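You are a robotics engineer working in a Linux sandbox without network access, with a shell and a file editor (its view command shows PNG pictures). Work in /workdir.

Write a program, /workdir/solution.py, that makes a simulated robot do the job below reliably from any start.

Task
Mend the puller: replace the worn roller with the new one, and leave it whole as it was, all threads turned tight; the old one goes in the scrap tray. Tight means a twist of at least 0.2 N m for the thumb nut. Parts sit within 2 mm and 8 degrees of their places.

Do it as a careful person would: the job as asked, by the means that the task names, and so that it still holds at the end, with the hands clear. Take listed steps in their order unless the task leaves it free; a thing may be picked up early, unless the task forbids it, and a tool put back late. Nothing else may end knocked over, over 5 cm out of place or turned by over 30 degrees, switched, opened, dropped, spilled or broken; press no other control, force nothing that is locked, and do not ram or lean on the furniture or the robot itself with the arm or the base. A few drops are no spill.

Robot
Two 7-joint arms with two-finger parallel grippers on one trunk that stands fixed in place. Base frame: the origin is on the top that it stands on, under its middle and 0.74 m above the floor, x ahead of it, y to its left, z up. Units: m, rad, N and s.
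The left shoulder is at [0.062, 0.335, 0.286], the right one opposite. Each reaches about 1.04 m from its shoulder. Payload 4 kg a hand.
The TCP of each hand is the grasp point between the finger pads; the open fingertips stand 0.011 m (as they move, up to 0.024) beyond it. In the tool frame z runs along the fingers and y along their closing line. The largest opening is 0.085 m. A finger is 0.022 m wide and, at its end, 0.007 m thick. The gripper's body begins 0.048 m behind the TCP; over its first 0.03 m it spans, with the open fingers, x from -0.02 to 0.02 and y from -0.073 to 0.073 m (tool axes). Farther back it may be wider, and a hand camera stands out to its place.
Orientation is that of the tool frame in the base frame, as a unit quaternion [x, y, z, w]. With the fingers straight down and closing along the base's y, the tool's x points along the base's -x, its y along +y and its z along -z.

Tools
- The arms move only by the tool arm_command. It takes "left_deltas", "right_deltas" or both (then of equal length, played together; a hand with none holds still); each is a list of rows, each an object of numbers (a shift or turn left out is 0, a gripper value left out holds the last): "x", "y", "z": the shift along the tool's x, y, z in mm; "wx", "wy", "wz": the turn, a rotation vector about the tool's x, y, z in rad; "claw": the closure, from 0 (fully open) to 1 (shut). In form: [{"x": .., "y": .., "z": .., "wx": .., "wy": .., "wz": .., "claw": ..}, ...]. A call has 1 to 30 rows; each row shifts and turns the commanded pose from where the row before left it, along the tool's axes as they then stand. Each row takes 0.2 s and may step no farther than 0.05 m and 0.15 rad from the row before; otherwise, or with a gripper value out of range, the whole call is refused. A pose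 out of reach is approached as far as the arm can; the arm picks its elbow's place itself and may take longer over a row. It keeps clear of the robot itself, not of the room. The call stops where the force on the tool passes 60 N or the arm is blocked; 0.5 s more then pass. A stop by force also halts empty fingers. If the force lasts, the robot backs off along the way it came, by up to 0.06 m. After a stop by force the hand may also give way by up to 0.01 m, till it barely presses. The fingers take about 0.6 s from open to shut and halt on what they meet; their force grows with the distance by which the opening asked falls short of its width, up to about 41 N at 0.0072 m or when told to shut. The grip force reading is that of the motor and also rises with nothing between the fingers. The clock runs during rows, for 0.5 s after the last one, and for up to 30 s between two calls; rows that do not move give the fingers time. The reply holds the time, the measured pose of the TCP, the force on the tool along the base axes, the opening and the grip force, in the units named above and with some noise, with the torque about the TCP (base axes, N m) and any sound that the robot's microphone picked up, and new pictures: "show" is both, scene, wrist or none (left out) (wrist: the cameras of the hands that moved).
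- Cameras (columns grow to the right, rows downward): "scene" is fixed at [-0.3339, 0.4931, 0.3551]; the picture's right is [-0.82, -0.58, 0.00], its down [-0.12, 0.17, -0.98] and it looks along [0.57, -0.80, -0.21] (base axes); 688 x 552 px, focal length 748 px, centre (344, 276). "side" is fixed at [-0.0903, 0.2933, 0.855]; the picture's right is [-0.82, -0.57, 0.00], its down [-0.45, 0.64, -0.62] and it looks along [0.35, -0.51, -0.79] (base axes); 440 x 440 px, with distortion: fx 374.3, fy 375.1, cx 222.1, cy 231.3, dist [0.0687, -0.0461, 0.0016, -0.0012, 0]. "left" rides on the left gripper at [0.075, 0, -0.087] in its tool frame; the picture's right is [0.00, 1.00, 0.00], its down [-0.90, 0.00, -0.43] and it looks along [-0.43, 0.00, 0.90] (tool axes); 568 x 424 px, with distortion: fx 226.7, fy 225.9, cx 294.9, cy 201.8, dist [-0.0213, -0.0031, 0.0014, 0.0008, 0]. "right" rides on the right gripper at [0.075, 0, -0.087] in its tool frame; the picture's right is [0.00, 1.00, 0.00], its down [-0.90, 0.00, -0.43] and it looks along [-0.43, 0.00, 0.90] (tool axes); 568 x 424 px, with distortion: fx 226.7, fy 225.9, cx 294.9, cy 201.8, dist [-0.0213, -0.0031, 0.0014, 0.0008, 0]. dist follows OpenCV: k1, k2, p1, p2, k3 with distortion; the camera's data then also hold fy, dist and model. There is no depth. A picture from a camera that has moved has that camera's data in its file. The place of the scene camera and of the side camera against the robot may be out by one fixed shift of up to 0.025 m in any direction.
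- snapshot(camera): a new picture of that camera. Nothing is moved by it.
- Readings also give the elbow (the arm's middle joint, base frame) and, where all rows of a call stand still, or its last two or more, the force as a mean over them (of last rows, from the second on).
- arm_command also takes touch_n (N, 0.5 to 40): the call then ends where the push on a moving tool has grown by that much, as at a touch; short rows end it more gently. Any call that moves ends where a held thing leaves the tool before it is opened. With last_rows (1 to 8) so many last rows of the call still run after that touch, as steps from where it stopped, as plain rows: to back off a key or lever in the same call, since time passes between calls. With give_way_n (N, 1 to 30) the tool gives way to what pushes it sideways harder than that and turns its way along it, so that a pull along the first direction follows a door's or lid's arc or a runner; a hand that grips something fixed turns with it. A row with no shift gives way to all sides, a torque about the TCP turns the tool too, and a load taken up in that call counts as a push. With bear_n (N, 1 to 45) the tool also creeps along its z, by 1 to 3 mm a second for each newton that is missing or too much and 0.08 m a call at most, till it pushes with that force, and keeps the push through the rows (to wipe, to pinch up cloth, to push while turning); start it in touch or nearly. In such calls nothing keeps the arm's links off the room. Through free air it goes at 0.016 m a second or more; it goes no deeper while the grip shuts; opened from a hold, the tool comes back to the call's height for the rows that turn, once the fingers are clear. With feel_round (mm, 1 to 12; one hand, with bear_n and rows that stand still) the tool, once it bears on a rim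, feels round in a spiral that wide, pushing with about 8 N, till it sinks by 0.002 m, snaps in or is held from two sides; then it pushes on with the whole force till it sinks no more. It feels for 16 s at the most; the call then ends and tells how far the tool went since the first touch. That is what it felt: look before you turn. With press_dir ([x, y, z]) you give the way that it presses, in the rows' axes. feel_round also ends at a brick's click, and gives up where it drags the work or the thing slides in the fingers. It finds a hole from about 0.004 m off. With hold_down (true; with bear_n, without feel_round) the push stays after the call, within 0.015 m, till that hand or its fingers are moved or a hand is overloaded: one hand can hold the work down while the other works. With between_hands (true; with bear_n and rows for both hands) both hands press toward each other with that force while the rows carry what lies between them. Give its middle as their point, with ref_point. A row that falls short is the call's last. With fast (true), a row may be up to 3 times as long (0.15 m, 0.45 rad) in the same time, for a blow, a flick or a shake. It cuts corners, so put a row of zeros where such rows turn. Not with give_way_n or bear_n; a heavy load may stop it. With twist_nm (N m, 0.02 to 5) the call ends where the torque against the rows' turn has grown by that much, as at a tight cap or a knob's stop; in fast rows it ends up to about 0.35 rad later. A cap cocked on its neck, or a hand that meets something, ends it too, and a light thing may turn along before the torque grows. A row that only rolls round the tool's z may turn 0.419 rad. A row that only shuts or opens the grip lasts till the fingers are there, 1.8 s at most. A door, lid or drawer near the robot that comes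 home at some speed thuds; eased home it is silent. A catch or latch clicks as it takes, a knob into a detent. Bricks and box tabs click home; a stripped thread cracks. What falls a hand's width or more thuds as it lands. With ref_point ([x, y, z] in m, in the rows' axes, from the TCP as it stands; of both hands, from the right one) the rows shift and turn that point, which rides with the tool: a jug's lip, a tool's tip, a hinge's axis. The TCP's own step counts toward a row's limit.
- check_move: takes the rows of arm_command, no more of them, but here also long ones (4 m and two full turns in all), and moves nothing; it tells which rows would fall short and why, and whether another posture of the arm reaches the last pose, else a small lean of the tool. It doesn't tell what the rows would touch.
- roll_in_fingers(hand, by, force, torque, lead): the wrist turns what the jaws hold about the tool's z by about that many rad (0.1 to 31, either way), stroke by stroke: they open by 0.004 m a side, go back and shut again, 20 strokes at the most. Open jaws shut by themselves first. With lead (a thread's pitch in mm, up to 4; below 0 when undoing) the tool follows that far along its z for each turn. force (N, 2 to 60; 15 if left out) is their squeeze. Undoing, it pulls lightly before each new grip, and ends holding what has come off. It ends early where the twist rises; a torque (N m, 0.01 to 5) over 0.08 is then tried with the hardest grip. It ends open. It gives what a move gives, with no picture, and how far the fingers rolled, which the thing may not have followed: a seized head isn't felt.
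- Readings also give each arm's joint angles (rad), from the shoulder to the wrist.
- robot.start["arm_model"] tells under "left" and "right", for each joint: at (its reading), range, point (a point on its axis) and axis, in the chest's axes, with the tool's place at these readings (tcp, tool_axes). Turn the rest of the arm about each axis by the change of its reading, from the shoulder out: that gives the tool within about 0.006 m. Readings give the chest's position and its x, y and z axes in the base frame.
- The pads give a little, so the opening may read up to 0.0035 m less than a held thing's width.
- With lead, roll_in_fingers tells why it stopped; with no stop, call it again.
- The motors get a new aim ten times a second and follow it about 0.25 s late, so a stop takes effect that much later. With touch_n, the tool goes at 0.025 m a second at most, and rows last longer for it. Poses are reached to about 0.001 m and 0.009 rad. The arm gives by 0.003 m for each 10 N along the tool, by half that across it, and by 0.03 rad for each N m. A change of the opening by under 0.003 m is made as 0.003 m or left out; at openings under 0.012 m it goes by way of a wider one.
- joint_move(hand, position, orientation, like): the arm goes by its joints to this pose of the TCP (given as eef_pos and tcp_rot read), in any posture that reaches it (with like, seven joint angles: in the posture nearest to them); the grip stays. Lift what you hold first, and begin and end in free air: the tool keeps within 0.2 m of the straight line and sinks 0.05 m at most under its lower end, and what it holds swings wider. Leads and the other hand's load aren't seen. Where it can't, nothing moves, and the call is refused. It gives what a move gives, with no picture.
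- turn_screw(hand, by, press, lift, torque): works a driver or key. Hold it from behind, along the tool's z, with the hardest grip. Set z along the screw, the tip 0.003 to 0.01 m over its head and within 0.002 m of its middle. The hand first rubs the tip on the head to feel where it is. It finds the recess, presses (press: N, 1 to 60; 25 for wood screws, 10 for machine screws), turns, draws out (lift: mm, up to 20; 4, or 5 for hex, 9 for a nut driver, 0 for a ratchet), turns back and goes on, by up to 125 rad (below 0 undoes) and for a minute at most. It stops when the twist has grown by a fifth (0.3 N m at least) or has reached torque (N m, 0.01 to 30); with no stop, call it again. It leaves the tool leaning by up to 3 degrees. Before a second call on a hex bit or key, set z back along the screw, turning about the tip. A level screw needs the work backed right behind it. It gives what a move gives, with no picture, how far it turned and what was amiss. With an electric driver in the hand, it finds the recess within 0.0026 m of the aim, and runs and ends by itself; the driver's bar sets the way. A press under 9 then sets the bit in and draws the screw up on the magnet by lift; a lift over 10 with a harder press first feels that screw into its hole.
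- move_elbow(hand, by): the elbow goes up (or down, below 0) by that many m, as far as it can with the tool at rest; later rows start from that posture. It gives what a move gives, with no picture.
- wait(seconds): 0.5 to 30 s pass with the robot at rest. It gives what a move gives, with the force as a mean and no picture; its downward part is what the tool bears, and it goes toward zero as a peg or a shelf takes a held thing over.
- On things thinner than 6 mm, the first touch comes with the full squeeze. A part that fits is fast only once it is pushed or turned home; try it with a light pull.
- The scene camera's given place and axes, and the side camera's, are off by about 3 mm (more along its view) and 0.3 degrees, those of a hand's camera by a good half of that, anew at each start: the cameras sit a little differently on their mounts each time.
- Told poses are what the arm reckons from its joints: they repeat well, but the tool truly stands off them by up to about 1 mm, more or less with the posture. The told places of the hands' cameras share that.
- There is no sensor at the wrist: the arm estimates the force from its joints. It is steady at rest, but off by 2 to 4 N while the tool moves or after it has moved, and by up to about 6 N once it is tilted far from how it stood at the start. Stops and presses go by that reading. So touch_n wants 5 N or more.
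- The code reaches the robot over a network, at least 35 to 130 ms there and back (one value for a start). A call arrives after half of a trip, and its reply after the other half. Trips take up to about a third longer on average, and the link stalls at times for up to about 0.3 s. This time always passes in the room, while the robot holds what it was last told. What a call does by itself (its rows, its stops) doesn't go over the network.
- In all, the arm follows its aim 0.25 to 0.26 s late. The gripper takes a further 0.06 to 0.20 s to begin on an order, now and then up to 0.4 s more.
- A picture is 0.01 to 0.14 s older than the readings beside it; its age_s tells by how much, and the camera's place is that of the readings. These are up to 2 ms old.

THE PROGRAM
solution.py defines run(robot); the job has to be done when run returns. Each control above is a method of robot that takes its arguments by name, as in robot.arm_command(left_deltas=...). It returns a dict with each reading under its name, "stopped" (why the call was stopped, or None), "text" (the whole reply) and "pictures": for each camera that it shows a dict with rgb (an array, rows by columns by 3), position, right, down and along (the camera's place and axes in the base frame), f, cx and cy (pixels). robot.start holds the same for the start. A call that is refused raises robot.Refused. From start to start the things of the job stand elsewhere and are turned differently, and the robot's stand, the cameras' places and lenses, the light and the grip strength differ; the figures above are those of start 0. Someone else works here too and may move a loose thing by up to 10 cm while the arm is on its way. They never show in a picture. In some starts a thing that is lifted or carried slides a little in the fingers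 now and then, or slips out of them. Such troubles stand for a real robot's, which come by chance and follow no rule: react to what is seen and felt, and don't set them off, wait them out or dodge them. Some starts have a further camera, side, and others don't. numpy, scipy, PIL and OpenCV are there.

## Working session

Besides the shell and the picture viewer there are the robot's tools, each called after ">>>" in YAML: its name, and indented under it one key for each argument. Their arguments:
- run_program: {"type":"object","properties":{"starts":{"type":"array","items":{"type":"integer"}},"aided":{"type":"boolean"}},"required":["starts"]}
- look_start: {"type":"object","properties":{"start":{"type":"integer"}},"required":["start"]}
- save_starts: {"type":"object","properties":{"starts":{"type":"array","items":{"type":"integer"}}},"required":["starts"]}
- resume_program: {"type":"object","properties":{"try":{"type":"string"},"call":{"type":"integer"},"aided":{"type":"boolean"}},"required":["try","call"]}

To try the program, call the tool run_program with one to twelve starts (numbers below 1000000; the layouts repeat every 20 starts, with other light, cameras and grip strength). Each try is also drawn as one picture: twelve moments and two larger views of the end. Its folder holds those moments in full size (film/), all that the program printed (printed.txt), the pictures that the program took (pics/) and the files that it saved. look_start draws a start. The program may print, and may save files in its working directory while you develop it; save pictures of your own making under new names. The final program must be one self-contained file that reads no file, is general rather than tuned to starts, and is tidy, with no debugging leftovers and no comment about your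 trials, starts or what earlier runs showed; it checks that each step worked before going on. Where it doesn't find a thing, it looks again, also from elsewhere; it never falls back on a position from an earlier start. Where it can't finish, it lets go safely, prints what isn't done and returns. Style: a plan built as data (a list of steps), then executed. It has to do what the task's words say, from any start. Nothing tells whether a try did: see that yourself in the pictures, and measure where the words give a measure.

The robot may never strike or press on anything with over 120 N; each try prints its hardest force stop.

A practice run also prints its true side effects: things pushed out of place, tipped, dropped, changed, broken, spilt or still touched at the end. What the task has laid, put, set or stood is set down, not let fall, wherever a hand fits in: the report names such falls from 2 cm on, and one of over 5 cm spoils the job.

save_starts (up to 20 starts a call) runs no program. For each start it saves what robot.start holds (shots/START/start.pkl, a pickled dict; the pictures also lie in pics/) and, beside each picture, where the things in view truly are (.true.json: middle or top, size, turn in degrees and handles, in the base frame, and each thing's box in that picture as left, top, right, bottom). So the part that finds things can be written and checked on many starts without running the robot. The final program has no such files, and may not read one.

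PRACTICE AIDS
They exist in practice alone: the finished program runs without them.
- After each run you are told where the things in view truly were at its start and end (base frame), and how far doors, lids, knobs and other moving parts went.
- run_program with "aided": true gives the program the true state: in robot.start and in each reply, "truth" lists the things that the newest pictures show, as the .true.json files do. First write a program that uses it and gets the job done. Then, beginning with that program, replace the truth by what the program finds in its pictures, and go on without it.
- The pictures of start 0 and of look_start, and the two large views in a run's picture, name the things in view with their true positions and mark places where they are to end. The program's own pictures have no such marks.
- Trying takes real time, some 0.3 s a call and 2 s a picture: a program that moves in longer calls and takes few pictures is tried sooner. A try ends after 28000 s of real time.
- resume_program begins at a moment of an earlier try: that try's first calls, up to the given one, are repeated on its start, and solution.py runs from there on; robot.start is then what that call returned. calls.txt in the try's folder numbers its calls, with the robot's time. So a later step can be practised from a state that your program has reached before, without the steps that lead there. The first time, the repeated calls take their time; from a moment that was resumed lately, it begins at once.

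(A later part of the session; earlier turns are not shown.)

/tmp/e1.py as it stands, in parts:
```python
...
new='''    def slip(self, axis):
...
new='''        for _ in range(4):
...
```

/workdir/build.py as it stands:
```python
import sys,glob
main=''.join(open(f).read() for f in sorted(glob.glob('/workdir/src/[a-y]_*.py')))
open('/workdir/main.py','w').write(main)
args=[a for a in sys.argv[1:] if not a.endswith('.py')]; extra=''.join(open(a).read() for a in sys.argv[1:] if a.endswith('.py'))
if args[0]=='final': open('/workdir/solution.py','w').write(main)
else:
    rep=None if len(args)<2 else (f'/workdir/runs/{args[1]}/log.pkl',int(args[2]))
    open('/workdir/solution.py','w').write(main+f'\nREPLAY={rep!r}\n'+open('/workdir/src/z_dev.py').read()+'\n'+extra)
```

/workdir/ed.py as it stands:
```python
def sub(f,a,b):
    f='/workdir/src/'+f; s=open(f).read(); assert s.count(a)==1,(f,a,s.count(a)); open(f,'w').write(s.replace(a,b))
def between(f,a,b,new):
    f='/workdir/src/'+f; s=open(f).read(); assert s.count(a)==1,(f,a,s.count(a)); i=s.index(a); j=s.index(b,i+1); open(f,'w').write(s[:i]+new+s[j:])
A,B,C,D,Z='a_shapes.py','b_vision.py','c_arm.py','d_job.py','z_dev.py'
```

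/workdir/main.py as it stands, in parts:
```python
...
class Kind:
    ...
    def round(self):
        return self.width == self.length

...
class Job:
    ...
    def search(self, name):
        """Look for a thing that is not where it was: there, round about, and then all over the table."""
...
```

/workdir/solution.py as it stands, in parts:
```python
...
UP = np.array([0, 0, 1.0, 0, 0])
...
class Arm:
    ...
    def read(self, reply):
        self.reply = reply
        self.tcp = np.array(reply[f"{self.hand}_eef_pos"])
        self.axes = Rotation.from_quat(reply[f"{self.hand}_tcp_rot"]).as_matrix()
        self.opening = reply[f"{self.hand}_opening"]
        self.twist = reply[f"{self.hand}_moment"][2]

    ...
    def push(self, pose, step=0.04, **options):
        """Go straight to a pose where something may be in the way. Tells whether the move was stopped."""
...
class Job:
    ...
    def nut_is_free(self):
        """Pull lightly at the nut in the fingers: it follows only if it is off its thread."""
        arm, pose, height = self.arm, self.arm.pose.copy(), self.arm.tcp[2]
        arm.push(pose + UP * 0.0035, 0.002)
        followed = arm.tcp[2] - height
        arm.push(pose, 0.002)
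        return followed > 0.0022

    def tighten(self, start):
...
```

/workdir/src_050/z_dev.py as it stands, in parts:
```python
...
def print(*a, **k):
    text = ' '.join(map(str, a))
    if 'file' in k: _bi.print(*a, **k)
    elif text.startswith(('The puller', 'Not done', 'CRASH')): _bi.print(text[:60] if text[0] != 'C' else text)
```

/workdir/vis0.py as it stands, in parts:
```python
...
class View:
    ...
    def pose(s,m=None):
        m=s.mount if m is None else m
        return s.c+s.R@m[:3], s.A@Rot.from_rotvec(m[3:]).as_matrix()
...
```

```bash
cd /workdir && python3 - <<'E'
import glob,re,numpy as np
rows=[]
for f in sorted(glob.glob('runs/*/notes.txt')):
    step=None; off=None
    for l in open(f):
        m=re.search(r'STEP (\w+)',l)
        if m: step=m.group(1)
        m=re.search(r'roll (-?[\d.]+) \[\s*(-?[\d.]+)\s+(-?[\d.]+)\s+(-?[\d.]+)\s*\]',l)
        if m: off=float(m.group(4))
        m=re.search(r'free (True|False) \[\s*(-?[\d.]+)\s+(-?[\d.]+)\s*\] \[(.*)\]',l)
        if m:
            F=[float(x) for x in m.group(4).split(',')]
            rows.append((f.split('/')[1],step,m.group(1),off,float(m.group(2)),*F))
print(len(rows))
from collections import Counter
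for step in ('unscrew','screw_tight'):
    for r in ('True','False'):
        a=np.array([[x[3] if x[3] is not None else np.nan,*x[4:]] for x in rows if x[1]==step and x[2]==r and '349' not in x[0]])
        if not len(a): continue
        print(step,r,len(a))
        for n,c in (('offset',a[:,0]),('followed',a[:,1]),('off+foll',a[:,0]+a[:,1]),('F0',a[:,2]),('F1',a[:,3])):
            print('   %-9s'%n,np.nanpercentile(c,[0,2,10,50,90,98,100]).round(1))
for x in rows:
    if x[1]=='unscrew' and x[2]=='False' and '349' not in x[0]: print(x)
E
sed -n 40,97p src/c_arm.py
```

```text
376
unscrew True 229
   offset    [-0.9 -0.6 -0.3  0.2  0.7  1.   1.8]
   followed  [2.2 2.4 2.7 3.2 3.6 3.9 4.6]
   off+foll  [2.4 2.7 2.8 3.4 3.8 4.1 4.6]
   F0        [-2.2 -1.9 -1.3  0.2  1.8  2.9  6.4]
   F1        [-5.4 -3.7 -2.6 -1.1  0.1  1.   2.3]
unscrew False 9
   offset    [0.6 0.6 0.7 0.9 1.4 1.5 1.5]
   followed  [1.8 1.8 1.9 2.1 2.2 2.2 2.2]
   off+foll  [2.6 2.6 2.6 3.  3.3 3.5 3.5]
   F0        [-1.1 -1.  -0.8  0.2  1.1  2.1  2.4]
   F1        [-5.  -4.8 -4.1 -1.8 -1.1 -1.  -1. ]
screw_tight False 118
   offset    [-1.7 -1.5 -1.  -0.3  0.2  0.8  1.2]
   followed  [0.  0.  0.  0.  0.1 0.1 0.1]
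   off+foll  [-1.7 -1.5 -1.  -0.3  0.2  0.9  1.2]
   F0        [-3.2 -2.5 -1.1  0.6  2.   3.4  4.3]
   F1        [-14.3 -12.8 -11.5  -8.8  -6.3  -4.7  -3.7]
('014_start46', 'unscrew', 'False', 0.9, 2.1, 2.4, -1.1, 2.3)
('020_start122', 'unscrew', 'False', 1.0, 2.2, 0.8, -1.5, 0.9)
('020_start124', 'unscrew', 'False', 0.8, 2.2, -1.1, -3.9, 0.6)
('020_start124', 'unscrew', 'False', 1.4, 2.1, 0.7, -1.0, 0.1)
('025_start276', 'unscrew', 'False', 1.5, 1.8, 0.2, -1.4, 2.5)
('026_start280', 'unscrew', 'False', 1.0, 2.1, 0.2, -2.9, -0.9)
('026_start290', 'unscrew', 'False', 0.6, 2.0, -0.7, -2.6, -0.3)
('026_start290', 'unscrew', 'False', 0.7, 1.9, 0.5, -1.8, 0.0)
('031_start304', 'unscrew', 'False', 0.8, 2.1, -0.5, -5.0, -1.1)
        self.read(robot.start)
        self.restart()

    def read(self, reply):
        self.reply = reply
        self.tcp = np.array(reply[f"{self.hand}_eef_pos"])
        self.axes = Rotation.from_quat(reply[f"{self.hand}_tcp_rot"]).as_matrix()
        self.opening = reply[f"{self.hand}_opening"]
        self.twist = reply[f"{self.hand}_moment"][2]

    def restart(self):
        """Take the measured pose for the commanded one, as the robot does after a stop."""
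        self.aim, self.aim_axes = self.tcp.copy(), self.axes.copy()
        yaw = np.arctan2(-self.axes[0, 1], self.axes[1, 1])
        self.pose = np.array([*self.tcp, yaw, np.arctan2(self.axes[2, 0], -self.axes[2, 2])])
        _, last_joint = self.wrist(self.pose)
        self.pose[3] += wrapped(last_joint) - last_joint

    def call(self, control, **arguments):
        try:
            return getattr(self.robot, control)(**arguments)
        except self.robot.Refused as refusal:
            raise Trouble(f"{control} was refused: {refusal}") from refusal

    def send(self, rows, **options):
        """Play rows, in as many calls as they need. Tells whether they were stopped."""
        for first in range(0, len(rows), 30):
            self.read(self.call("arm_command", **{f"{self.hand}_deltas": rows[first:first + 30]}, **options))
            if self.reply["stopped"]:
                self.restart()
                return True
        return False

    def rows(self, way, step=0.04, turn=0.14):
        """Rows through the poses of way, and where they leave the commanded pose. Shifts count in 0.1 mm."""
        rows, start, position, axes = [], self.pose, self.aim, self.aim_axes
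        for end in way:
            count = int(max(np.linalg.norm((end - start)[:3]) / step, np.linalg.norm((end - start)[3:]) / turn)) + 1
            for pose in np.linspace(start, end, count + 1)[1:]:
                shift = np.round(1000 * (pose[:3] - position) @ axes, 1)
                rotation = Rotation.from_matrix(axes.T @ tool_axes(pose)).as_rotvec()
                rotation = np.round(rotation / max(1, np.linalg.norm(rotation) / (turn + 0.008)), 3)
                rows.append(dict(zip(("x", "y", "z", "wx", "wy", "wz"), map(float, (*shift, *rotation)))))
                position, axes = position + axes @ shift / 1000, axes @ Rotation.from_rotvec(rotation).as_matrix()
            start = end
        return rows, position, axes

    def push(self, pose, step=0.04, **options):
        """Go straight to a pose where something may be in the way. Tells whether the move was stopped."""
        start, (rows, position, axes) = self.pose, self.rows([pose], step)
        stopped = self.send(rows, **options)
        if not stopped:
            self.pose, self.aim, self.aim_axes = pose.copy(), position, axes
        elif "row's line" in self.reply["stopped"]:
            way = (pose - start)[:3]
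            left = (position - self.tcp) @ way / (way @ way) * way
            self.pose, self.aim, self.aim_axes = pose - [*left, 0, 0], position - left, axes
        return stopped
```

```bash
cd /workdir && python3 - <<'E'
from ed import *
sub(D, """        arm.push(pose + UP * 0.0035, 0.002)
        followed = arm.tcp[2] - height
        arm.push(pose, 0.002)
        return followed > 0.0022
""", """        arm.push(pose + UP * (max(height - pose[2], 0) + 0.0035), 0.002)
        followed = arm.tcp[2] - height
        arm.push(pose, 0.002)
        return followed > 0.0015
""")
E
diff -r src src_050; python3 build.py dev && python3 -c "import ast;ast.parse(open('solution.py').read());print('ok')"
```

```text
diff -r src/d_job.py src_050/d_job.py
346c346
<         arm.push(pose + UP * (max(height - pose[2], 0) + 0.0035), 0.002)
---
>         arm.push(pose + UP * 0.0035, 0.002)
349c349
<         return followed > 0.0015
---
>         return followed > 0.0022
ok
```

>>> run_program:
  starts: [349]
  aided: true

```text
start 349: the program ran to its end; ended at 877 s after 498 calls; force stops 0; side effects: none; picture: runs/053_start349/film.png
truly, at the start (base frame, m): roller middle [0.382, -0.074, 0.015], turned -175.0 degrees; knurled wheel middle [0.29, 0.008, 0.029], turned -90.0 degrees; bearing plate middle [0.29, 0.025, 0.049], turned -90.0 degrees; large gear middle [0.29, 0.04, 0.058], turned -90.0 degrees; small gear middle [0.29, 0.008, 0.058], turned -90.0 degrees; gear cover middle [0.29, 0.025, 0.071], turned -90.0 degrees; spacer middle [0.29, 0.085, 0.06], turned -90.0 degrees; thumb nut middle [0.29, 0.085, 0.082], turned -90.0 degrees; thumb nut middle [0.29, -0.035, 0.082], turned -90.0 degrees; worn roller middle [0.29, 0.04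, 0.029], turned -90.0 degrees; scrap top [0.42, -0.29, 0.004], turned -90.0 degrees; scrap tray middle [0.42, -0.29, 0.014], turned -90.0 degrees; elastic puller leaflet middle [0.585, -0.035, 0.133], turned -91.0 degrees
truly, at the end (base frame, m): roller middle [0.29, 0.04, 0.029], turned 170.0 degrees; knurled wheel middle [0.29, 0.008, 0.029], turned -90.0 degrees; bearing plate middle [0.29, 0.025, 0.049], turned -90.0 degrees; large gear middle [0.29, 0.04, 0.058], turned -90.0 degrees; small gear middle [0.29, 0.008, 0.058], turned -90.0 degrees; gear cover middle [0.29, 0.025, 0.071], turned -91.0 degrees; spacer middle [0.29, 0.085, 0.06], turned -90.0 degrees; thumb nut middle [0.29, 0.085, 0.082], turned 32.0 degrees; thumb nut middle [0.29, -0.035, 0.082], turned 76.0 degrees; worn roller middle [0.42, -0.29, 0.019], turned -45.0 degrees; scrap top [0.42, -0.29, 0.004], turned -90.0 degrees; tension unit leaflet middle [0.579, 0.485, 0.133], turned -90.0 degrees; elastic puller leaflet middle [0.585, -0.035, 0.133], turned -91.0 degrees
The puller is mended and the worn roller is in the scrap tra
```

```bash
cd /workdir && grep -E "free|tighten|TROUBLE|STEP (unscrew|screw)" runs/053_start349/notes.txt; python3 build.py final && cp solution.py final_054.py && rm -rf src_054 && cp -r src src_054 && diff final_050.py solution.py; awk 'length>120' solution.py | wc -l; md5sum solution.py
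```

```text
[25 t53] STEP unscrew right thumb nut
[56 t158]   free True [ 2.4 -2.6] [3.3, -1.3, 5.0]
[64 t168] STEP unscrew left thumb nut
[95 t266]   free True [ 3. -3.] [5.1, -0.8, 4.1]
[385 t631] STEP screw_tight left thumb nut
[392 t642]   free False [0.1 0. ] [-3.6, -12.3, -7.4]
[433 t746]   tighten True [0.01, -0.18, -0.14, 0.2, 0.46, 0.5, 0.79, 0.71, 0.58, 0.31, 0.29, 0.17, 0.26]
[435 t749] STEP screw_tight right thumb nut
[442 t760]   free False [0. 0.] [-4.1, -12.6, -4.9]
[483 t859]   tighten True [0.03, 0.11, 0.11, 0.18, 0.53, 0.38, 0.43, 0.42, 0.35, 0.23, 0.08, 0.31, 0.11]
1172c1172
<         arm.push(pose + UP * 0.0035, 0.002)
---
>         arm.push(pose + UP * (max(height - pose[2], 0) + 0.0035), 0.002)
1175c1175
<         return followed > 0.0022
---
>         return followed > 0.0015
0
b734b5c85852b1f0a1ba677586092dcf  solution.py
```

>>> run_program:
  starts: [358,359,360,361,362,363,364,365,366,367,368,369]
  aided: false

```text
start 358: the program ran to its end; ended at 911 s after 527 calls; force stops 0; side effects: none; picture: runs/054_start358/film.png
truly, at the start (base frame, m): roller middle [0.375, -0.082, 0.015], turned -75.0 degrees; knurled wheel middle [0.24, 0.058, 0.029], turned -90.0 degrees; bearing plate middle [0.24, 0.075, 0.049], turned -90.0 degrees; large gear middle [0.24, 0.09, 0.058], turned -90.0 degrees; small gear middle [0.24, 0.058, 0.058], turned -90.0 degrees; gear cover middle [0.24, 0.075, 0.071], turned -90.0 degrees; spacer middle [0.24, 0.135, 0.06], turned -90.0 degrees; thumb nut middle [0.24, 0.135, 0.082], turned -90.0 degrees; thumb nut middle [0.24, 0.015, 0.082], turned -90.0 degrees; worn roller middle [0.24, 0.09, 0.029], turned -90.0 degrees; scrap top [0.37, -0.24, 0.004], turned -90.0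 degrees; elastic puller leaflet middle [0.529, -0.065, 0.133], turned -90.0 degrees; scrap tray middle [0.37, -0.24, 0.014], turned -90.0 degrees; tension unit leaflet middle [0.529, 0.535, 0.133], turned -90.0 degrees
truly, at the end (base frame, m): roller middle [0.24, 0.09, 0.029], turned -150.0 degrees; knurled wheel middle [0.24, 0.058, 0.029], turned -90.0 degrees; bearing plate middle [0.24, 0.076, 0.049], turned -90.0 degrees; large gear middle [0.24, 0.09, 0.058], turned -90.0 degrees; small gear middle [0.24, 0.058, 0.058], turned -90.0 degrees; gear cover middle [0.24, 0.075, 0.071], turned -91.0 degrees; spacer middle [0.24, 0.135, 0.06], turned -91.0 degrees; thumb nut middle [0.24, 0.135, 0.082], turned 17.0 degrees; thumb nut middle [0.24, 0.015, 0.082], turned 32.0 degrees; worn roller middle [0.368, -0.24, 0.019], turned -45.0 degrees; scrap top [0.37, -0.24, 0.004], turned -90.0 degrees; tension unit leaflet middle [0.529, 0.535, 0.133], turned -90.0 degrees; elastic puller leaflet middle [0.529, -0.065, 0.133], turned -90.0 degrees; scrap tray middle [0.37, -0.24, 0.014], turned -90.0 degrees
put_on: the right spacer is not where it was
The puller is mended and the worn roller is in the scrap tray.

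start 359: the program ran to its end; ended at 864 s after 503 calls; force stops 0; side effects: none; picture: runs/054_start359/film.png
truly, at the start (base frame, m): roller middle [0.198, -0.041, 0.015], turned 161.0 degrees; knurled wheel middle [0.24, 0.058, 0.029], turned -90.0 degrees; bearing plate middle [0.24, 0.075, 0.049], turned -90.0 degrees; large gear middle [0.24, 0.09, 0.058], turned -90.0 degrees; small gear middle [0.24, 0.058, 0.058], turned -90.0 degrees; gear cover middle [0.24, 0.075, 0.071], turned -90.0 degrees; spacer middle [0.24, 0.135, 0.06], turned -90.0 degrees; spacer middle [0.24, 0.015, 0.06], turned -90.0 degrees; thumb nut middle [0.24, 0.135, 0.082], turned -90.0 degrees; thumb nut middle [0.24, 0.015, 0.082], turned -90.0 degrees; worn roller middle [0.24, 0.09, 0.029], turned -90.0 degrees; scrap top [0.37, -0.24, 0.004], turned -90.0 degrees; elastic puller leaflet middle [0.53, -0.025, 0.133], turned -91.0 degrees; scrap tray middle [0.37, -0.24, 0.014], turned -90.0 degrees; tension unit leaflet middle [0.529, 0.535, 0.133], turned -90.0 degrees
truly, at the end (base frame, m): roller middle [0.24, 0.09, 0.029], turned 161.0 degrees; knurled wheel middle [0.24, 0.058, 0.029], turned -90.0 degrees; bearing plate middle [0.24, 0.075, 0.049], turned -90.0 degrees; large gear middle [0.24, 0.09, 0.058], turned -90.0 degrees; small gear middle [0.24, 0.058, 0.058], turned -90.0 degrees; gear cover middle [0.24, 0.075, 0.071], turned -90.0 degrees; spacer middle [0.24, 0.135, 0.06], turned -90.0 degrees; spacer middle [0.24, 0.015, 0.06], turned -90.0 degrees; thumb nut middle [0.24, 0.135, 0.082], turned 32.0 degrees; thumb nut middle [0.24, 0.015, 0.082], turned 34.0 degrees; worn roller middle [0.368, -0.24, 0.019], turned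 -45.0 degrees; scrap top [0.37, -0.24, 0.004], turned -90.0 degrees; tension unit leaflet middle [0.529, 0.535, 0.133], turned -90.0 degrees; elastic puller leaflet middle [0.53, -0.025, 0.133], turned -91.0 degrees; scrap tray middle [0.37, -0.24, 0.014], turned -90.0 degrees
The puller is mended and the worn roller is in the scrap tray.

start 360: the program ran to its end; ended at 934 s after 529 calls; force stops 0; side effects: none; picture: runs/054_start360/film.png
truly, at the start (base frame, m): roller middle [0.101, -0.23, 0.015], turned -30.0 degrees; knurled wheel middle [0.14, 0.008, 0.029], turned -90.0 degrees; bearing plate middle [0.14, 0.025, 0.049], turned -90.0 degrees; large gear middle [0.14, 0.04, 0.058], turned -90.0 degrees; small gear middle [0.14, 0.008, 0.058], turned -90.0 degrees; gear cover middle [0.14, 0.025, 0.071], turned -90.0 degrees; spacer middle [0.14, 0.085, 0.06], turned -90.0 degrees; spacer middle [0.14, -0.035, 0.06], turned -90.0 degrees; thumb nut middle [0.14, 0.085, 0.082], turned -90.0 degrees; thumb nut middle [0.14, -0.035, 0.082], turned -90.0 degrees; worn roller middle [0.14, 0.04, 0.029], turned -90.0 degrees; scrap top [0.27, -0.29, 0.004], turned -90.0 degrees; elastic puller leaflet middle [0.429, -0.115, 0.133], turned -90.0 degrees; scrap tray middle [0.27, -0.29, 0.014], turned -90.0 degrees
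truly, at the end (base frame, m): roller middle [0.14, 0.04, 0.029], turned -74.0 degrees; knurled wheel middle [0.14, 0.008, 0.029], turned -90.0 degrees; bearing plate middle [0.14, 0.025, 0.049], turned -90.0 degrees; large gear middle [0.14, 0.04, 0.058], turned -90.0 degrees; small gear middle [0.14, 0.008, 0.058], turned -91.0 degrees; gear cover middle [0.14, 0.025, 0.071], turned -91.0 degrees; spacer middle [0.14, 0.085, 0.06], turned -90.0 degrees; thumb nut middle [0.14, 0.085, 0.082], turned -3.0 degrees; thumb nut middle [0.14, -0.035, 0.082], turned 34.0 degrees; worn roller middle [0.265, -0.287, 0.019], turned -45.0 degrees; scrap top [0.27, -0.29, 0.004], turned -90.0 degrees; elastic puller leaflet middle [0.429, -0.115, 0.133], turned -90.0 degrees; tension unit leaflet middle [0.429, 0.485, 0.133], turned -90.0 degrees; scrap tray middle [0.27, -0.29, 0.014], turned -90.0 degrees
The puller is mended and the worn roller is in the scrap tray.

start 361: the program ran to its end; ended at 863 s after 496 calls; force stops 0; side effects: none; picture: runs/054_start361/film.png
truly, at the start (base frame, m): roller middle [0.381, 0.095, 0.015], turned -44.0 degrees; knurled wheel middle [0.24, 0.008, 0.029], turned -90.0 degrees; bearing plate middle [0.24, 0.025, 0.049], turned -90.0 degrees; large gear middle [0.24, 0.04, 0.058], turned -90.0 degrees; gear cover middle [0.24, 0.025, 0.071], turned -90.0 degrees; spacer middle [0.24, -0.035, 0.06], turned -90.0 degrees; thumb nut middle [0.24, 0.085, 0.082], turned -90.0 degrees; thumb nut middle [0.24, -0.035, 0.082], turned -90.0 degrees; worn roller middle [0.24, 0.04, 0.029], turned -90.0 degrees; scrap top [0.37, -0.29, 0.004], turned -90.0 degrees; elastic puller leaflet middle [0.533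, -0.125, 0.133], turned -89.0 degrees; tension unit leaflet middle [0.529, 0.485, 0.133], turned -90.0 degrees; scrap tray middle [0.37, -0.29, 0.014], turned -90.0 degrees
truly, at the end (base frame, m): roller middle [0.24, 0.04, 0.029], turned -59.0 degrees; knurled wheel middle [0.24, 0.008, 0.029], turned -90.0 degrees; bearing plate middle [0.24, 0.025, 0.049], turned -90.0 degrees; large gear middle [0.24, 0.04, 0.058], turned -90.0 degrees; gear cover middle [0.24, 0.026, 0.071], turned -90.0 degrees; spacer middle [0.24, -0.035, 0.06], turned -90.0 degrees; thumb nut middle [0.24, 0.085, 0.082], turned 19.0 degrees; thumb nut middle [0.24, -0.035, 0.082], turned 34.0 degrees; worn roller middle [0.371, -0.29, 0.019], turned -40.0 degrees; scrap top [0.37, -0.29, 0.004], turned -90.0 degrees; tension unit leaflet middle [0.529, 0.485, 0.133], turned -90.0 degrees; elastic puller leaflet middle [0.533, -0.125, 0.133], turned -89.0 degrees; scrap tray middle [0.37, -0.29, 0.014], turned -90.0 degrees
The puller is mended and the worn roller is in the scrap tray.

start 362: the program ran to its end; ended at 847 s after 495 calls; force stops 0; side effects: none; picture: runs/054_start362/film.png
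truly, at the start (base frame, m): roller middle [0.186, -0.106, 0.015], turned 42.0 degrees; knurled wheel middle [0.19, 0.008, 0.029], turned -90.0 degrees; bearing plate middle [0.19, 0.025, 0.049], turned -90.0 degrees; large gear middle [0.19, 0.04, 0.058], turned -90.0 degrees; small gear middle [0.19, 0.008, 0.058], turned -90.0 degrees; gear cover middle [0.19, 0.025, 0.071], turned -90.0 degrees; spacer middle [0.19, -0.035, 0.06], turned -90.0 degrees; thumb nut middle [0.19, 0.085, 0.082], turned -90.0 degrees; thumb nut middle [0.19, -0.035, 0.082], turned -90.0 degrees; worn roller middle [0.19, 0.04, 0.029], turned -90.0 degrees; scrap top [0.32, -0.29, 0.004], turned -90.0 degrees; elastic puller leaflet middle [0.479, -0.141, 0.133], turned -91.0 degrees; scrap tray middle [0.32, -0.29, 0.014], turned -90.0 degrees; tension unit leaflet middle [0.479, 0.485, 0.133], turned -90.0 degrees
truly, at the end (base frame, m): roller middle [0.19, 0.04, 0.029], turned 41.0 degrees; knurled wheel middle [0.19, 0.008, 0.029], turned -90.0 degrees; bearing plate middle [0.19, 0.025, 0.049], turned -90.0 degrees; large gear middle [0.19, 0.04, 0.058], turned -89.0 degrees; small gear middle [0.19, 0.008, 0.058], turned -90.0 degrees; gear cover middle [0.19, 0.025, 0.071], turned -91.0 degrees; spacer middle [0.19, -0.035, 0.06], turned -90.0 degrees; thumb nut middle [0.19, 0.085, 0.082], turned 34.0 degrees; thumb nut middle [0.19, -0.035, 0.082], turned 35.0 degrees; worn roller middle [0.32, -0.291, 0.019], turned -45.0 degrees; scrap top [0.32, -0.29, 0.004], turned -90.0 degrees; tension unit leaflet middle [0.479, 0.485, 0.133], turned -90.0 degrees; elastic puller leaflet middle [0.479, -0.141, 0.133], turned -91.0 degrees; scrap tray middle [0.32, -0.29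, 0.014], turned -90.0 degrees
The puller is mended and the worn roller is in the scrap tray.

start 363: the program ran to its end; ended at 918 s after 520 calls; force stops 0; side effects: none; picture: runs/054_start363/film.png
truly, at the start (base frame, m): roller middle [0.355, -0.019, 0.015], turned -37.0 degrees; bearing plate middle [0.24, 0.075, 0.049], turned -90.0 degrees; gear cover middle [0.24, 0.075, 0.071], turned -90.0 degrees; spacer middle [0.24, 0.135, 0.06], turned -90.0 degrees; thumb nut middle [0.24, 0.135, 0.082], turned -90.0 degrees; thumb nut middle [0.24, 0.015, 0.082], turned -90.0 degrees; worn roller middle [0.24, 0.09, 0.029], turned -90.0 degrees; scrap top [0.308, -0.171, 0.004], turned -177.0 degrees; elastic puller leaflet middle [0.517, -0.108, 0.133], turned -95.0 degrees; tension unit leaflet middle [0.529, 0.535, 0.133], turned -90.0 degrees; scrap tray middle [0.308, -0.171, 0.014], turned -177.0 degrees
truly, at the end (base frame, m): roller middle [0.24, 0.09, 0.029], turned -114.0 degrees; bearing plate middle [0.24, 0.075, 0.049], turned -90.0 degrees; gear cover middle [0.24, 0.074, 0.071], turned -91.0 degrees; spacer middle [0.24, 0.135, 0.06], turned -90.0 degrees; thumb nut middle [0.24, 0.135, 0.082], turned 32.0 degrees; thumb nut middle [0.24, 0.015, 0.082], turned 17.0 degrees; worn roller middle [0.309, -0.17, 0.019], turned -90.0 degrees; scrap top [0.308, -0.171, 0.004], turned -177.0 degrees; scrap tray middle [0.308, -0.171, 0.014], turned -177.0 degrees; tension unit leaflet middle [0.529, 0.535, 0.133], turned -90.0 degrees; elastic puller leaflet middle [0.517, -0.108, 0.133], turned -95.0 degrees
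put_on: the new roller is not where it was
The puller is mended and the worn roller is in the scrap tray.

start 364: the program ran to its end; ended at 910 s after 534 calls; force stops 0; side effects: none; picture: runs/054_start364/film.png
truly, at the start (base frame, m): roller middle [0.205, -0.077, 0.015], turned 161.0 degrees; knurled wheel middle [0.24, 0.058, 0.029], turned -90.0 degrees; bearing plate middle [0.24, 0.075, 0.049], turned -90.0 degrees; large gear middle [0.24, 0.09, 0.058], turned -90.0 degrees; gear cover middle [0.24, 0.075, 0.071], turned -90.0 degrees; spacer middle [0.24, 0.015, 0.06], turned -90.0 degrees; thumb nut middle [0.24, 0.135, 0.082], turned -90.0 degrees; thumb nut middle [0.24, 0.015, 0.082], turned -90.0 degrees; worn roller middle [0.24, 0.09, 0.029], turned -90.0 degrees; scrap top [0.337, -0.182, 0.004], turned -86.0 degrees; elastic puller leaflet middle [0.518, -0.076, 0.133], turned -86.0 degrees; scrap tray middle [0.337, -0.182, 0.014], turned -86.0 degrees
truly, at the end (base frame, m): roller middle [0.24, 0.09, 0.029], turned 162.0 degrees; knurled wheel middle [0.24, 0.058, 0.029], turned -90.0 degrees; bearing plate middle [0.24, 0.076, 0.049], turned -90.0 degrees; large gear middle [0.24, 0.09, 0.058], turned -82.0 degrees; gear cover middle [0.24, 0.076, 0.071], turned -91.0 degrees; spacer middle [0.24, 0.015, 0.06], turned -90.0 degrees; thumb nut middle [0.24, 0.135, 0.082], turned 32.0 degrees; thumb nut middle [0.24, 0.015, 0.082], turned 34.0 degrees; worn roller middle [0.335, -0.182, 0.019], turned -135.0 degrees; scrap top [0.337, -0.182, 0.004], turned -87.0 degrees; tension unit leaflet middle [0.529, 0.535, 0.133], turned -90.0 degrees; elastic puller leaflet middle [0.518, -0.076, 0.133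], turned -86.0 degrees; scrap tray middle [0.337, -0.182, 0.014], turned -87.0 degrees
put_on: the bearing plate is not where it was
The puller is mended and the worn roller is in the scrap tray.

start 365: the program ran to its end; ended at 883 s after 506 calls; force stops 0; side effects: none; picture: runs/054_start365/film.png
truly, at the start (base frame, m): roller middle [0.249, -0.075, 0.015], turned 0.0 degrees; knurled wheel middle [0.29, 0.008, 0.029], turned -90.0 degrees; bearing plate middle [0.29, 0.025, 0.049], turned -90.0 degrees; large gear middle [0.29, 0.04, 0.058], turned -90.0 degrees; small gear middle [0.29, 0.008, 0.058], turned -90.0 degrees; gear cover middle [0.29, 0.025, 0.071], turned -90.0 degrees; spacer middle [0.29, -0.035, 0.06], turned -90.0 degrees; thumb nut middle [0.29, 0.085, 0.082], turned -90.0 degrees; thumb nut middle [0.29, -0.035, 0.082], turned -90.0 degrees; worn roller middle [0.29, 0.04, 0.029], turned -90.0 degrees; scrap top [0.36, -0.131, 0.004], turned -8.0 degrees; elastic puller leaflet middle [0.569, -0.068, 0.133], turned -94.0 degrees; scrap tray middle [0.36, -0.131, 0.014], turned -8.0 degrees; tension unit leaflet middle [0.579, 0.485, 0.133], turned -90.0 degrees
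truly, at the end (base frame, m): roller middle [0.29, 0.04, 0.029], turned 0.0 degrees; knurled wheel middle [0.29, 0.008, 0.029], turned -90.0 degrees; bearing plate middle [0.29, 0.025, 0.049], turned -91.0 degrees; large gear middle [0.29, 0.04, 0.058], turned -90.0 degrees; gear cover middle [0.289, 0.025, 0.071], turned -90.0 degrees; spacer middle [0.29, -0.035, 0.06], turned -90.0 degrees; thumb nut middle [0.29, 0.085, 0.082], turned 32.0 degrees; thumb nut middle [0.29, -0.035, 0.082], turned 34.0 degrees; worn roller middle [0.361, -0.131, 0.019], turned -90.0 degrees; scrap top [0.36, -0.131, 0.004], turned -8.0 degrees; scrap tray middle [0.36, -0.131, 0.014], turned -8.0 degrees; tension unit leaflet middle [0.579, 0.485, 0.133], turned -90.0 degrees; elastic puller leaflet middle [0.569, -0.068, 0.133], turned -94.0 degrees
The puller is mended and the worn roller is in the scrap tray.

start 366: the program ran to its end; ended at 932 s after 499 calls; force stops 0; side effects: none; picture: runs/054_start366/film.png
truly, at the start (base frame, m): roller middle [0.28, -0.146, 0.015], turned -12.0 degrees; knurled wheel middle [0.24, 0.058, 0.029], turned -90.0 degrees; bearing plate middle [0.24, 0.075, 0.049], turned -90.0 degrees; large gear middle [0.24, 0.09, 0.058], turned -90.0 degrees; small gear middle [0.24, 0.058, 0.058], turned -90.0 degrees; gear cover middle [0.24, 0.075, 0.071], turned -90.0 degrees; spacer middle [0.24, 0.135, 0.06], turned -90.0 degrees; spacer middle [0.24, 0.015, 0.06], turned -90.0 degrees; thumb nut middle [0.24, 0.135, 0.082], turned -90.0 degrees; thumb nut middle [0.24, 0.015, 0.082], turned -90.0 degrees; worn roller middle [0.24, 0.09, 0.029], turned -90.0 degrees; scrap top [0.156, -0.012, 0.004],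 turned -93.0 degrees; tension unit leaflet middle [0.529, 0.535, 0.133], turned -90.0 degrees; elastic puller leaflet middle [0.479, 0.038, 0.133], turned -89.0 degrees; scrap tray middle [0.156, -0.012, 0.014], turned -93.0 degrees
truly, at the end (base frame, m): roller middle [0.24, 0.09, 0.029], turned -12.0 degrees; knurled wheel middle [0.24, 0.058, 0.029], turned -90.0 degrees; bearing plate middle [0.24, 0.074, 0.049], turned -90.0 degrees; large gear middle [0.24, 0.09, 0.058], turned -90.0 degrees; small gear middle [0.24, 0.058, 0.058], turned -90.0 degrees; gear cover middle [0.24, 0.075, 0.071], turned -91.0 degrees; spacer middle [0.24, 0.135, 0.06], turned -90.0 degrees; spacer middle [0.24, 0.015, 0.06], turned -105.0 degrees; thumb nut middle [0.24, 0.135, 0.082], turned 32.0 degrees; thumb nut middle [0.24, 0.015, 0.082], turned 33.0 degrees; worn roller middle [0.153, -0.012, 0.019], turned -45.0 degrees; scrap top [0.156, -0.012, 0.004], turned -93.0 degrees; scrap tray middle [0.156, -0.012, 0.014], turned -93.0 degrees; elastic puller leaflet middle [0.479, 0.038, 0.133], turned -89.0 degrees; tension unit leaflet middle [0.529, 0.535, 0.133], turned -90.0 degrees
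The puller is mended and the worn roller is in the scrap tray.

start 367: the program ran to its end; ended at 867 s after 499 calls; force stops 0; side effects: none; picture: runs/054_start367/film.png
truly, at the start (base frame, m): roller middle [0.347, -0.275, 0.015], turned -17.0 degrees; knurled wheel middle [0.29, 0.008, 0.029], turned -90.0 degrees; bearing plate middle [0.29, 0.025, 0.049], turned -90.0 degrees; large gear middle [0.29, 0.04, 0.058], turned -90.0 degrees; gear cover middle [0.29, 0.025, 0.071], turned -90.0 degrees; spacer middle [0.29, -0.035, 0.06], turned -90.0 degrees; thumb nut middle [0.29, 0.085, 0.082], turned -90.0 degrees; thumb nut middle [0.29, -0.035, 0.082], turned -90.0 degrees; worn roller middle [0.29, 0.04, 0.029], turned -90.0 degrees; scrap top [0.343, -0.174, 0.004], turned 100.0 degrees; elastic puller leaflet middle [0.579, -0.115, 0.133], turned -90.0 degrees; scrap tray middle [0.343, -0.174, 0.014], turned 100.0 degrees
truly, at the end (base frame, m): roller middle [0.29, 0.04, 0.029], turned -17.0 degrees; knurled wheel middle [0.29, 0.008, 0.029], turned -90.0 degrees; bearing plate middle [0.29, 0.025, 0.049], turned -90.0 degrees; large gear middle [0.29, 0.04, 0.058], turned -90.0 degrees; gear cover middle [0.29, 0.025, 0.071], turned -91.0 degrees; spacer middle [0.29, -0.035, 0.06], turned -91.0 degrees; thumb nut middle [0.29, 0.085, 0.082], turned 33.0 degrees; thumb nut middle [0.29, -0.035, 0.082], turned 80.0 degrees; worn roller middle [0.343, -0.174, 0.019], turned -135.0 degrees; scrap top [0.343, -0.174, 0.004], turned 100.0 degrees; scrap tray middle [0.343, -0.174, 0.014], turned 100.0 degrees; tension unit leaflet middle [0.579, 0.485, 0.133], turned -90.0 degrees; elastic puller leaflet middle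 [0.579, -0.115, 0.133], turned -90.0 degrees
The puller is mended and the worn roller is in the scrap tray.

start 368: the program ran to its end; ended at 860 s after 501 calls; force stops 0; side effects: none; picture: runs/054_start368/film.png
truly, at the start (base frame, m): roller middle [0.408, 0.001, 0.015], turned 173.0 degrees; knurled wheel middle [0.29, 0.008, 0.029], turned -90.0 degrees; bearing plate middle [0.29, 0.025, 0.049], turned -90.0 degrees; large gear middle [0.29, 0.04, 0.058], turned -90.0 degrees; small gear middle [0.29, 0.008, 0.058], turned -90.0 degrees; gear cover middle [0.29, 0.025, 0.071], turned -90.0 degrees; spacer middle [0.29, 0.085, 0.06], turned -90.0 degrees; spacer middle [0.29, -0.035, 0.06], turned -90.0 degrees; thumb nut middle [0.29, 0.085, 0.082], turned -90.0 degrees; thumb nut middle [0.29, -0.035, 0.082], turned -90.0 degrees; worn roller middle [0.29, 0.04, 0.029], turned -90.0 degrees; scrap top [0.327, -0.177, 0.004], turned -148.0 degrees; elastic puller leaflet middle [0.569, -0.166, 0.133], turned -91.0 degrees; scrap tray middle [0.327, -0.177, 0.014], turned -148.0 degrees
truly, at the end (base frame, m): roller middle [0.29, 0.04, 0.029], turned 86.0 degrees; knurled wheel middle [0.29, 0.008, 0.029], turned -90.0 degrees; bearing plate middle [0.29, 0.025, 0.049], turned -90.0 degrees; large gear middle [0.29, 0.04, 0.058], turned -90.0 degrees; small gear middle [0.29, 0.008, 0.058], turned -91.0 degrees; gear cover middle [0.289, 0.025, 0.071], turned -90.0 degrees; spacer middle [0.29, 0.085, 0.06], turned -90.0 degrees; spacer middle [0.29, -0.035, 0.06], turned -90.0 degrees; thumb nut middle [0.29, 0.085, 0.082], turned 49.0 degrees; thumb nut middle [0.29, -0.035, 0.082], turned 20.0 degrees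; worn roller middle [0.328, -0.177, 0.019], turned -90.0 degrees; scrap top [0.327, -0.177, 0.004], turned -148.0 degrees; scrap tray middle [0.327, -0.177, 0.014], turned -148.0 degrees; tension unit leaflet middle [0.579, 0.485, 0.133], turned -90.0 degrees; elastic puller leaflet middle [0.569, -0.166, 0.133], turned -91.0 degrees
The puller is mended and the worn roller is in the scrap tray.

start 369: the program ran to its end; ended at 964 s after 541 calls; force stops 0; side effects: none; picture: runs/054_start369/film.png
truly, at the start (base frame, m): roller middle [0.382, -0.074, 0.015], turned -175.0 degrees; knurled wheel middle [0.29, 0.008, 0.029], turned -90.0 degrees; bearing plate middle [0.29, 0.025, 0.049], turned -90.0 degrees; large gear middle [0.29, 0.04, 0.058], turned -90.0 degrees; gear cover middle [0.29, 0.025, 0.071], turned -90.0 degrees; spacer middle [0.29, -0.035, 0.06], turned -90.0 degrees; thumb nut middle [0.29, 0.085, 0.082], turned -90.0 degrees; thumb nut middle [0.29, -0.035, 0.082], turned -90.0 degrees; worn roller middle [0.29, 0.04, 0.029], turned -90.0 degrees; scrap top [0.42, -0.29, 0.004], turned -90.0 degrees; elastic puller leaflet middle [0.585, -0.035, 0.133], turned -91.0 degrees; scrap tray middle [0.42, -0.29, 0.014], turned -90.0 degrees
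truly, at the end (base frame, m): roller middle [0.29, 0.04, 0.029], turned 170.0 degrees; knurled wheel middle [0.29, 0.008, 0.029], turned -90.0 degrees; bearing plate middle [0.29, 0.025, 0.049], turned -90.0 degrees; large gear middle [0.29, 0.04, 0.058], turned -90.0 degrees; gear cover middle [0.29, 0.025, 0.071], turned -91.0 degrees; spacer middle [0.29, -0.035, 0.06], turned -91.0 degrees; thumb nut middle [0.29, 0.085, 0.082], turned 32.0 degrees; thumb nut middle [0.29, -0.035, 0.082], turned 18.0 degrees; worn roller middle [0.418, -0.29, 0.019], turned -44.0 degrees; scrap top [0.42, -0.29, 0.004], turned -90.0 degrees; tension unit leaflet middle [0.579, 0.485, 0.133], turned -90.0 degrees; elastic puller leaflet middle [0.585, -0.035, 0.133], turned -91.0 degrees
take_off: stopped in row 5 (right hand): the held thing left the tool; the commanded pose is now the measured one
put_on: stopped in row 3 (right hand): the held thing left the tool; the commanded pose is now the measured one
The puller is mended and the worn roller is in the scrap tray.
```

View /workdir/runs/054_start369/film.png

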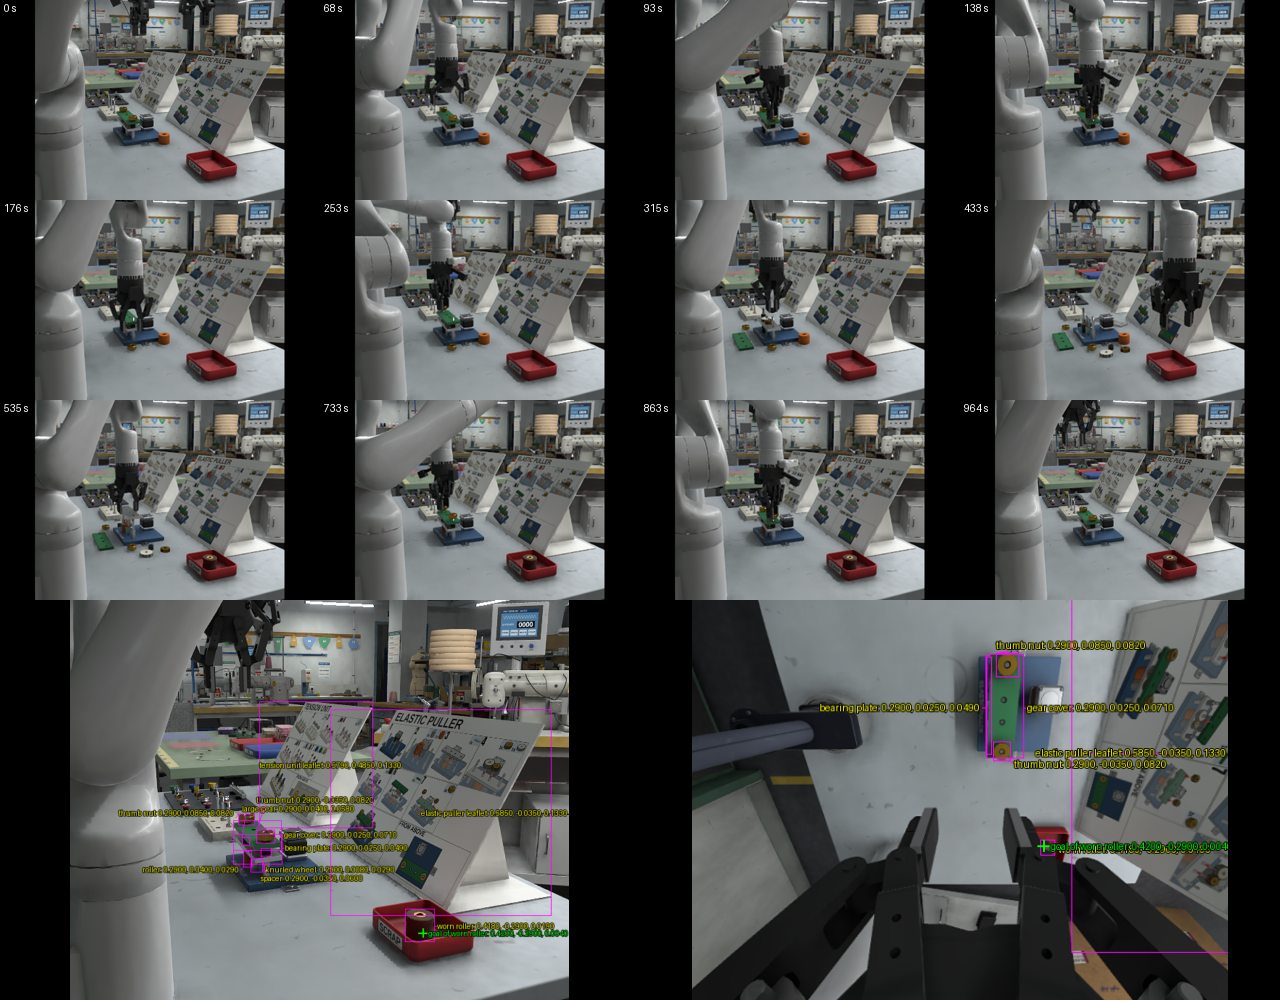

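View /workdir/runs/054_start364/film.png

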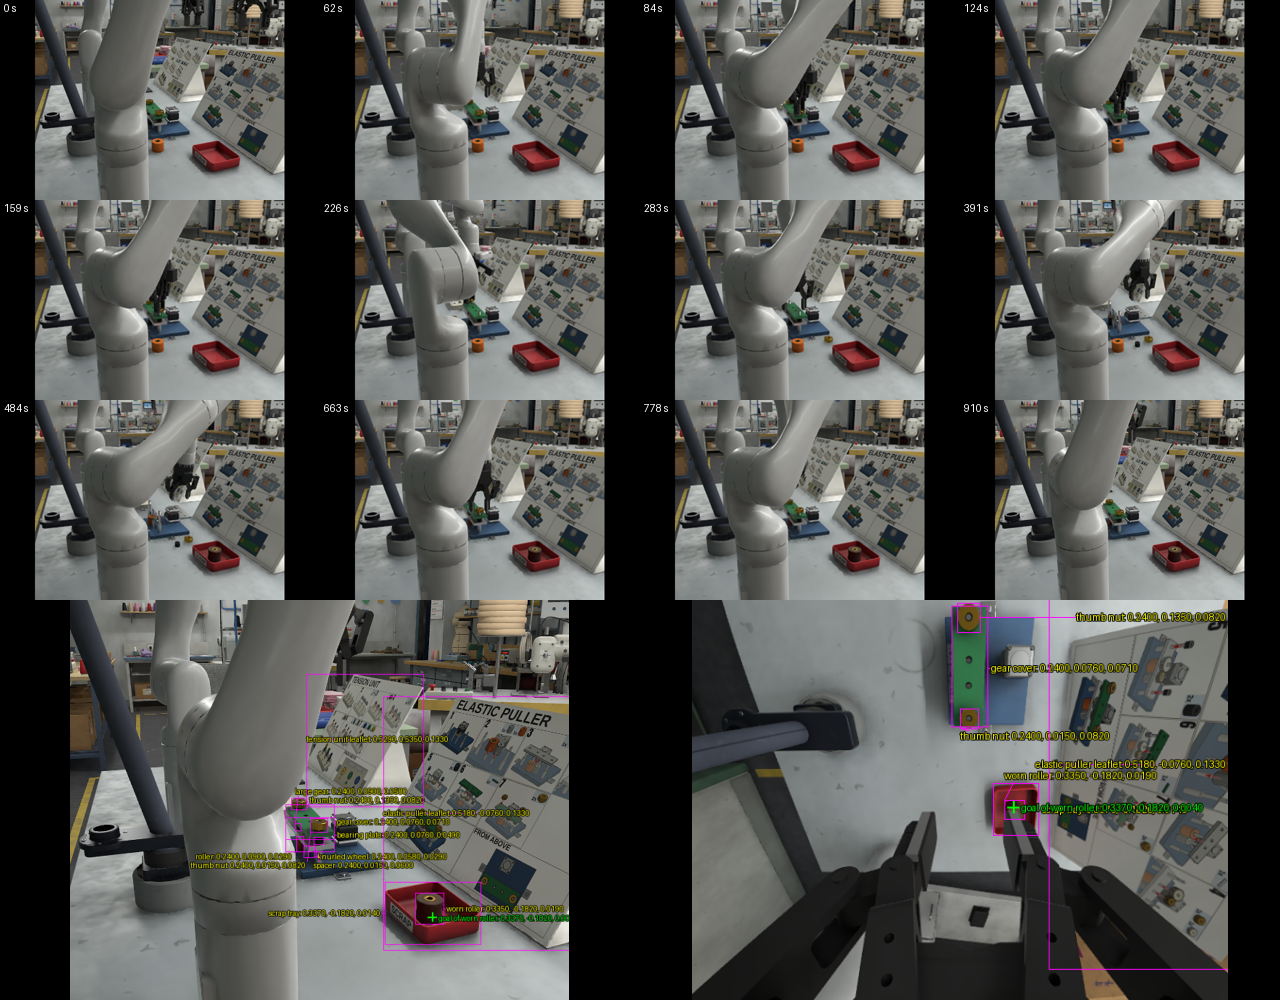

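```bash
cd /workdir; ls runs/054_start369 runs/054_start369/film; cat runs/054_start369/printed.txt; grep -n -i "left the tool\|thud\|stopped" runs/054_start369/calls.txt | cut -c1-220 | head -20; head -5 runs/054_start369/calls.txt | cut -c1-250; grep -n "round" src/a_shapes.py | head -20
```

```text
runs/054_start369:
calls.txt
film
film.png
pics
printed.txt
solution.py

runs/054_start369/film:
00_0s.png
01_68s.png
02_93s.png
03_138s.png
04_176s.png
05_253s.png
06_315s.png
07_433s.png
08_535s.png
09_733s.png
10_863s.png
11_964s.png
take_off: stopped in row 5 (right hand): the held thing left the tool; the commanded pose is now the measured one
put_on: stopped in row 3 (right hand): the held thing left the tool; the commanded pose is now the measured one
The puller is mended and the worn roller is in the scrap tray.
1 1.1 s arm_command
2 3.8 s joint_move
3 4.8 s arm_command
4 9.6 s joint_move
5 10.6 s arm_command
87:        pieces = round(half / 0.004)
131:    waist: float = 0.0  # how deep it is worn round its middle
134:    def round(self):
139:        return self.round and self.blur < 1
148:        if self.round:
155:        outline = ring(self.width / 2, 16) if self.round else rectangle(self.width / 2, self.length / 2, corner=0)
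171:        """The edges of a round part that show from a point in its own frame."""
187:                    pieces = round((upper - lower) / 0.004)
195:        """It as a block with rounded corners: x, y, heading, half sizes, corner radius, top."""
196:        sizes = (0, 0, self.width / 2 + margin) if self.round else (self.width / 2, self.length / 2, margin)
```

```bash
cd /workdir && ls runs/054_start364/pics | grep right.png | tr '\n' ' ' | cut -c1-1500; echo; grep -n "GEAR\b\|_GEAR =\|SPACER =" src/a_shapes.py | head
```

```text
000_right.png 007_right.png 009_right.png 012_right.png 014_right.png 019_right.png 021_right.png 024_right.png 026_right.png 029_right.png 085_right.png 132_right.png 146_right.png 161_right.png 177_right.png 191_right.png 205_right.png 219_right.png 224_right.png 235_right.png 240_right.png 245_right.png 247_right.png 255_right.png 268_right.png 274_right.png 279_right.png 284_right.png 286_right.png 297_right.png 303_right.png 305_right.png 312_right.png 328_right.png 330_right.png 337_right.png 347_right.png 349_right.png 357_right.png 367_right.png 369_right.png 375_right.png 388_right.png 390_right.png 396_right.png 407_right.png 409_right.png 416_right.png 434_right.png 436_right.png 442_right.png 452_right.png 454_right.png 461_right.png 576_right.png 579_right.png 583_right.png 

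221:SPACER = Kind(0.0155, 0.0155, 0.014, 0.011, np.concatenate([ring(0.0076, 12), ring(BORE, 8)]), BLACK)
222:SMALL_GEAR = Kind(0.026, 0.026, 0.010, 0.008, np.concatenate([ring(0.0135, 10), ring(BORE, 8)]), BRASS, 1.3)
223:LARGE_GEAR = Kind(0.036, 0.036, 0.010, 0.008, np.concatenate([ring(0.0185, 10), ring(BORE, 8)]), PALE, 1.3)
237:    "small gear": (SMALL_GEAR, WHEEL_SHAFT, 0.063),
238:    "large gear": (LARGE_GEAR, ROLLER_SHAFT, 0.063),
```

```bash
cd /workdir && python3 - <<'E'
from PIL import Image
ims=[Image.open(f'runs/054_start364/pics/{n}_right.png').convert('RGB') for n in ('177','191','205','219')]
W=Image.new('RGB',(1280,960))
for i,im in enumerate(ims):
    W.paste(im.crop((190,90,400,248)).resize((640,480),Image.LANCZOS),((i%2)*640,(i//2)*480))
W.save('gears_364.png')
E
```

```text
(no output)
```

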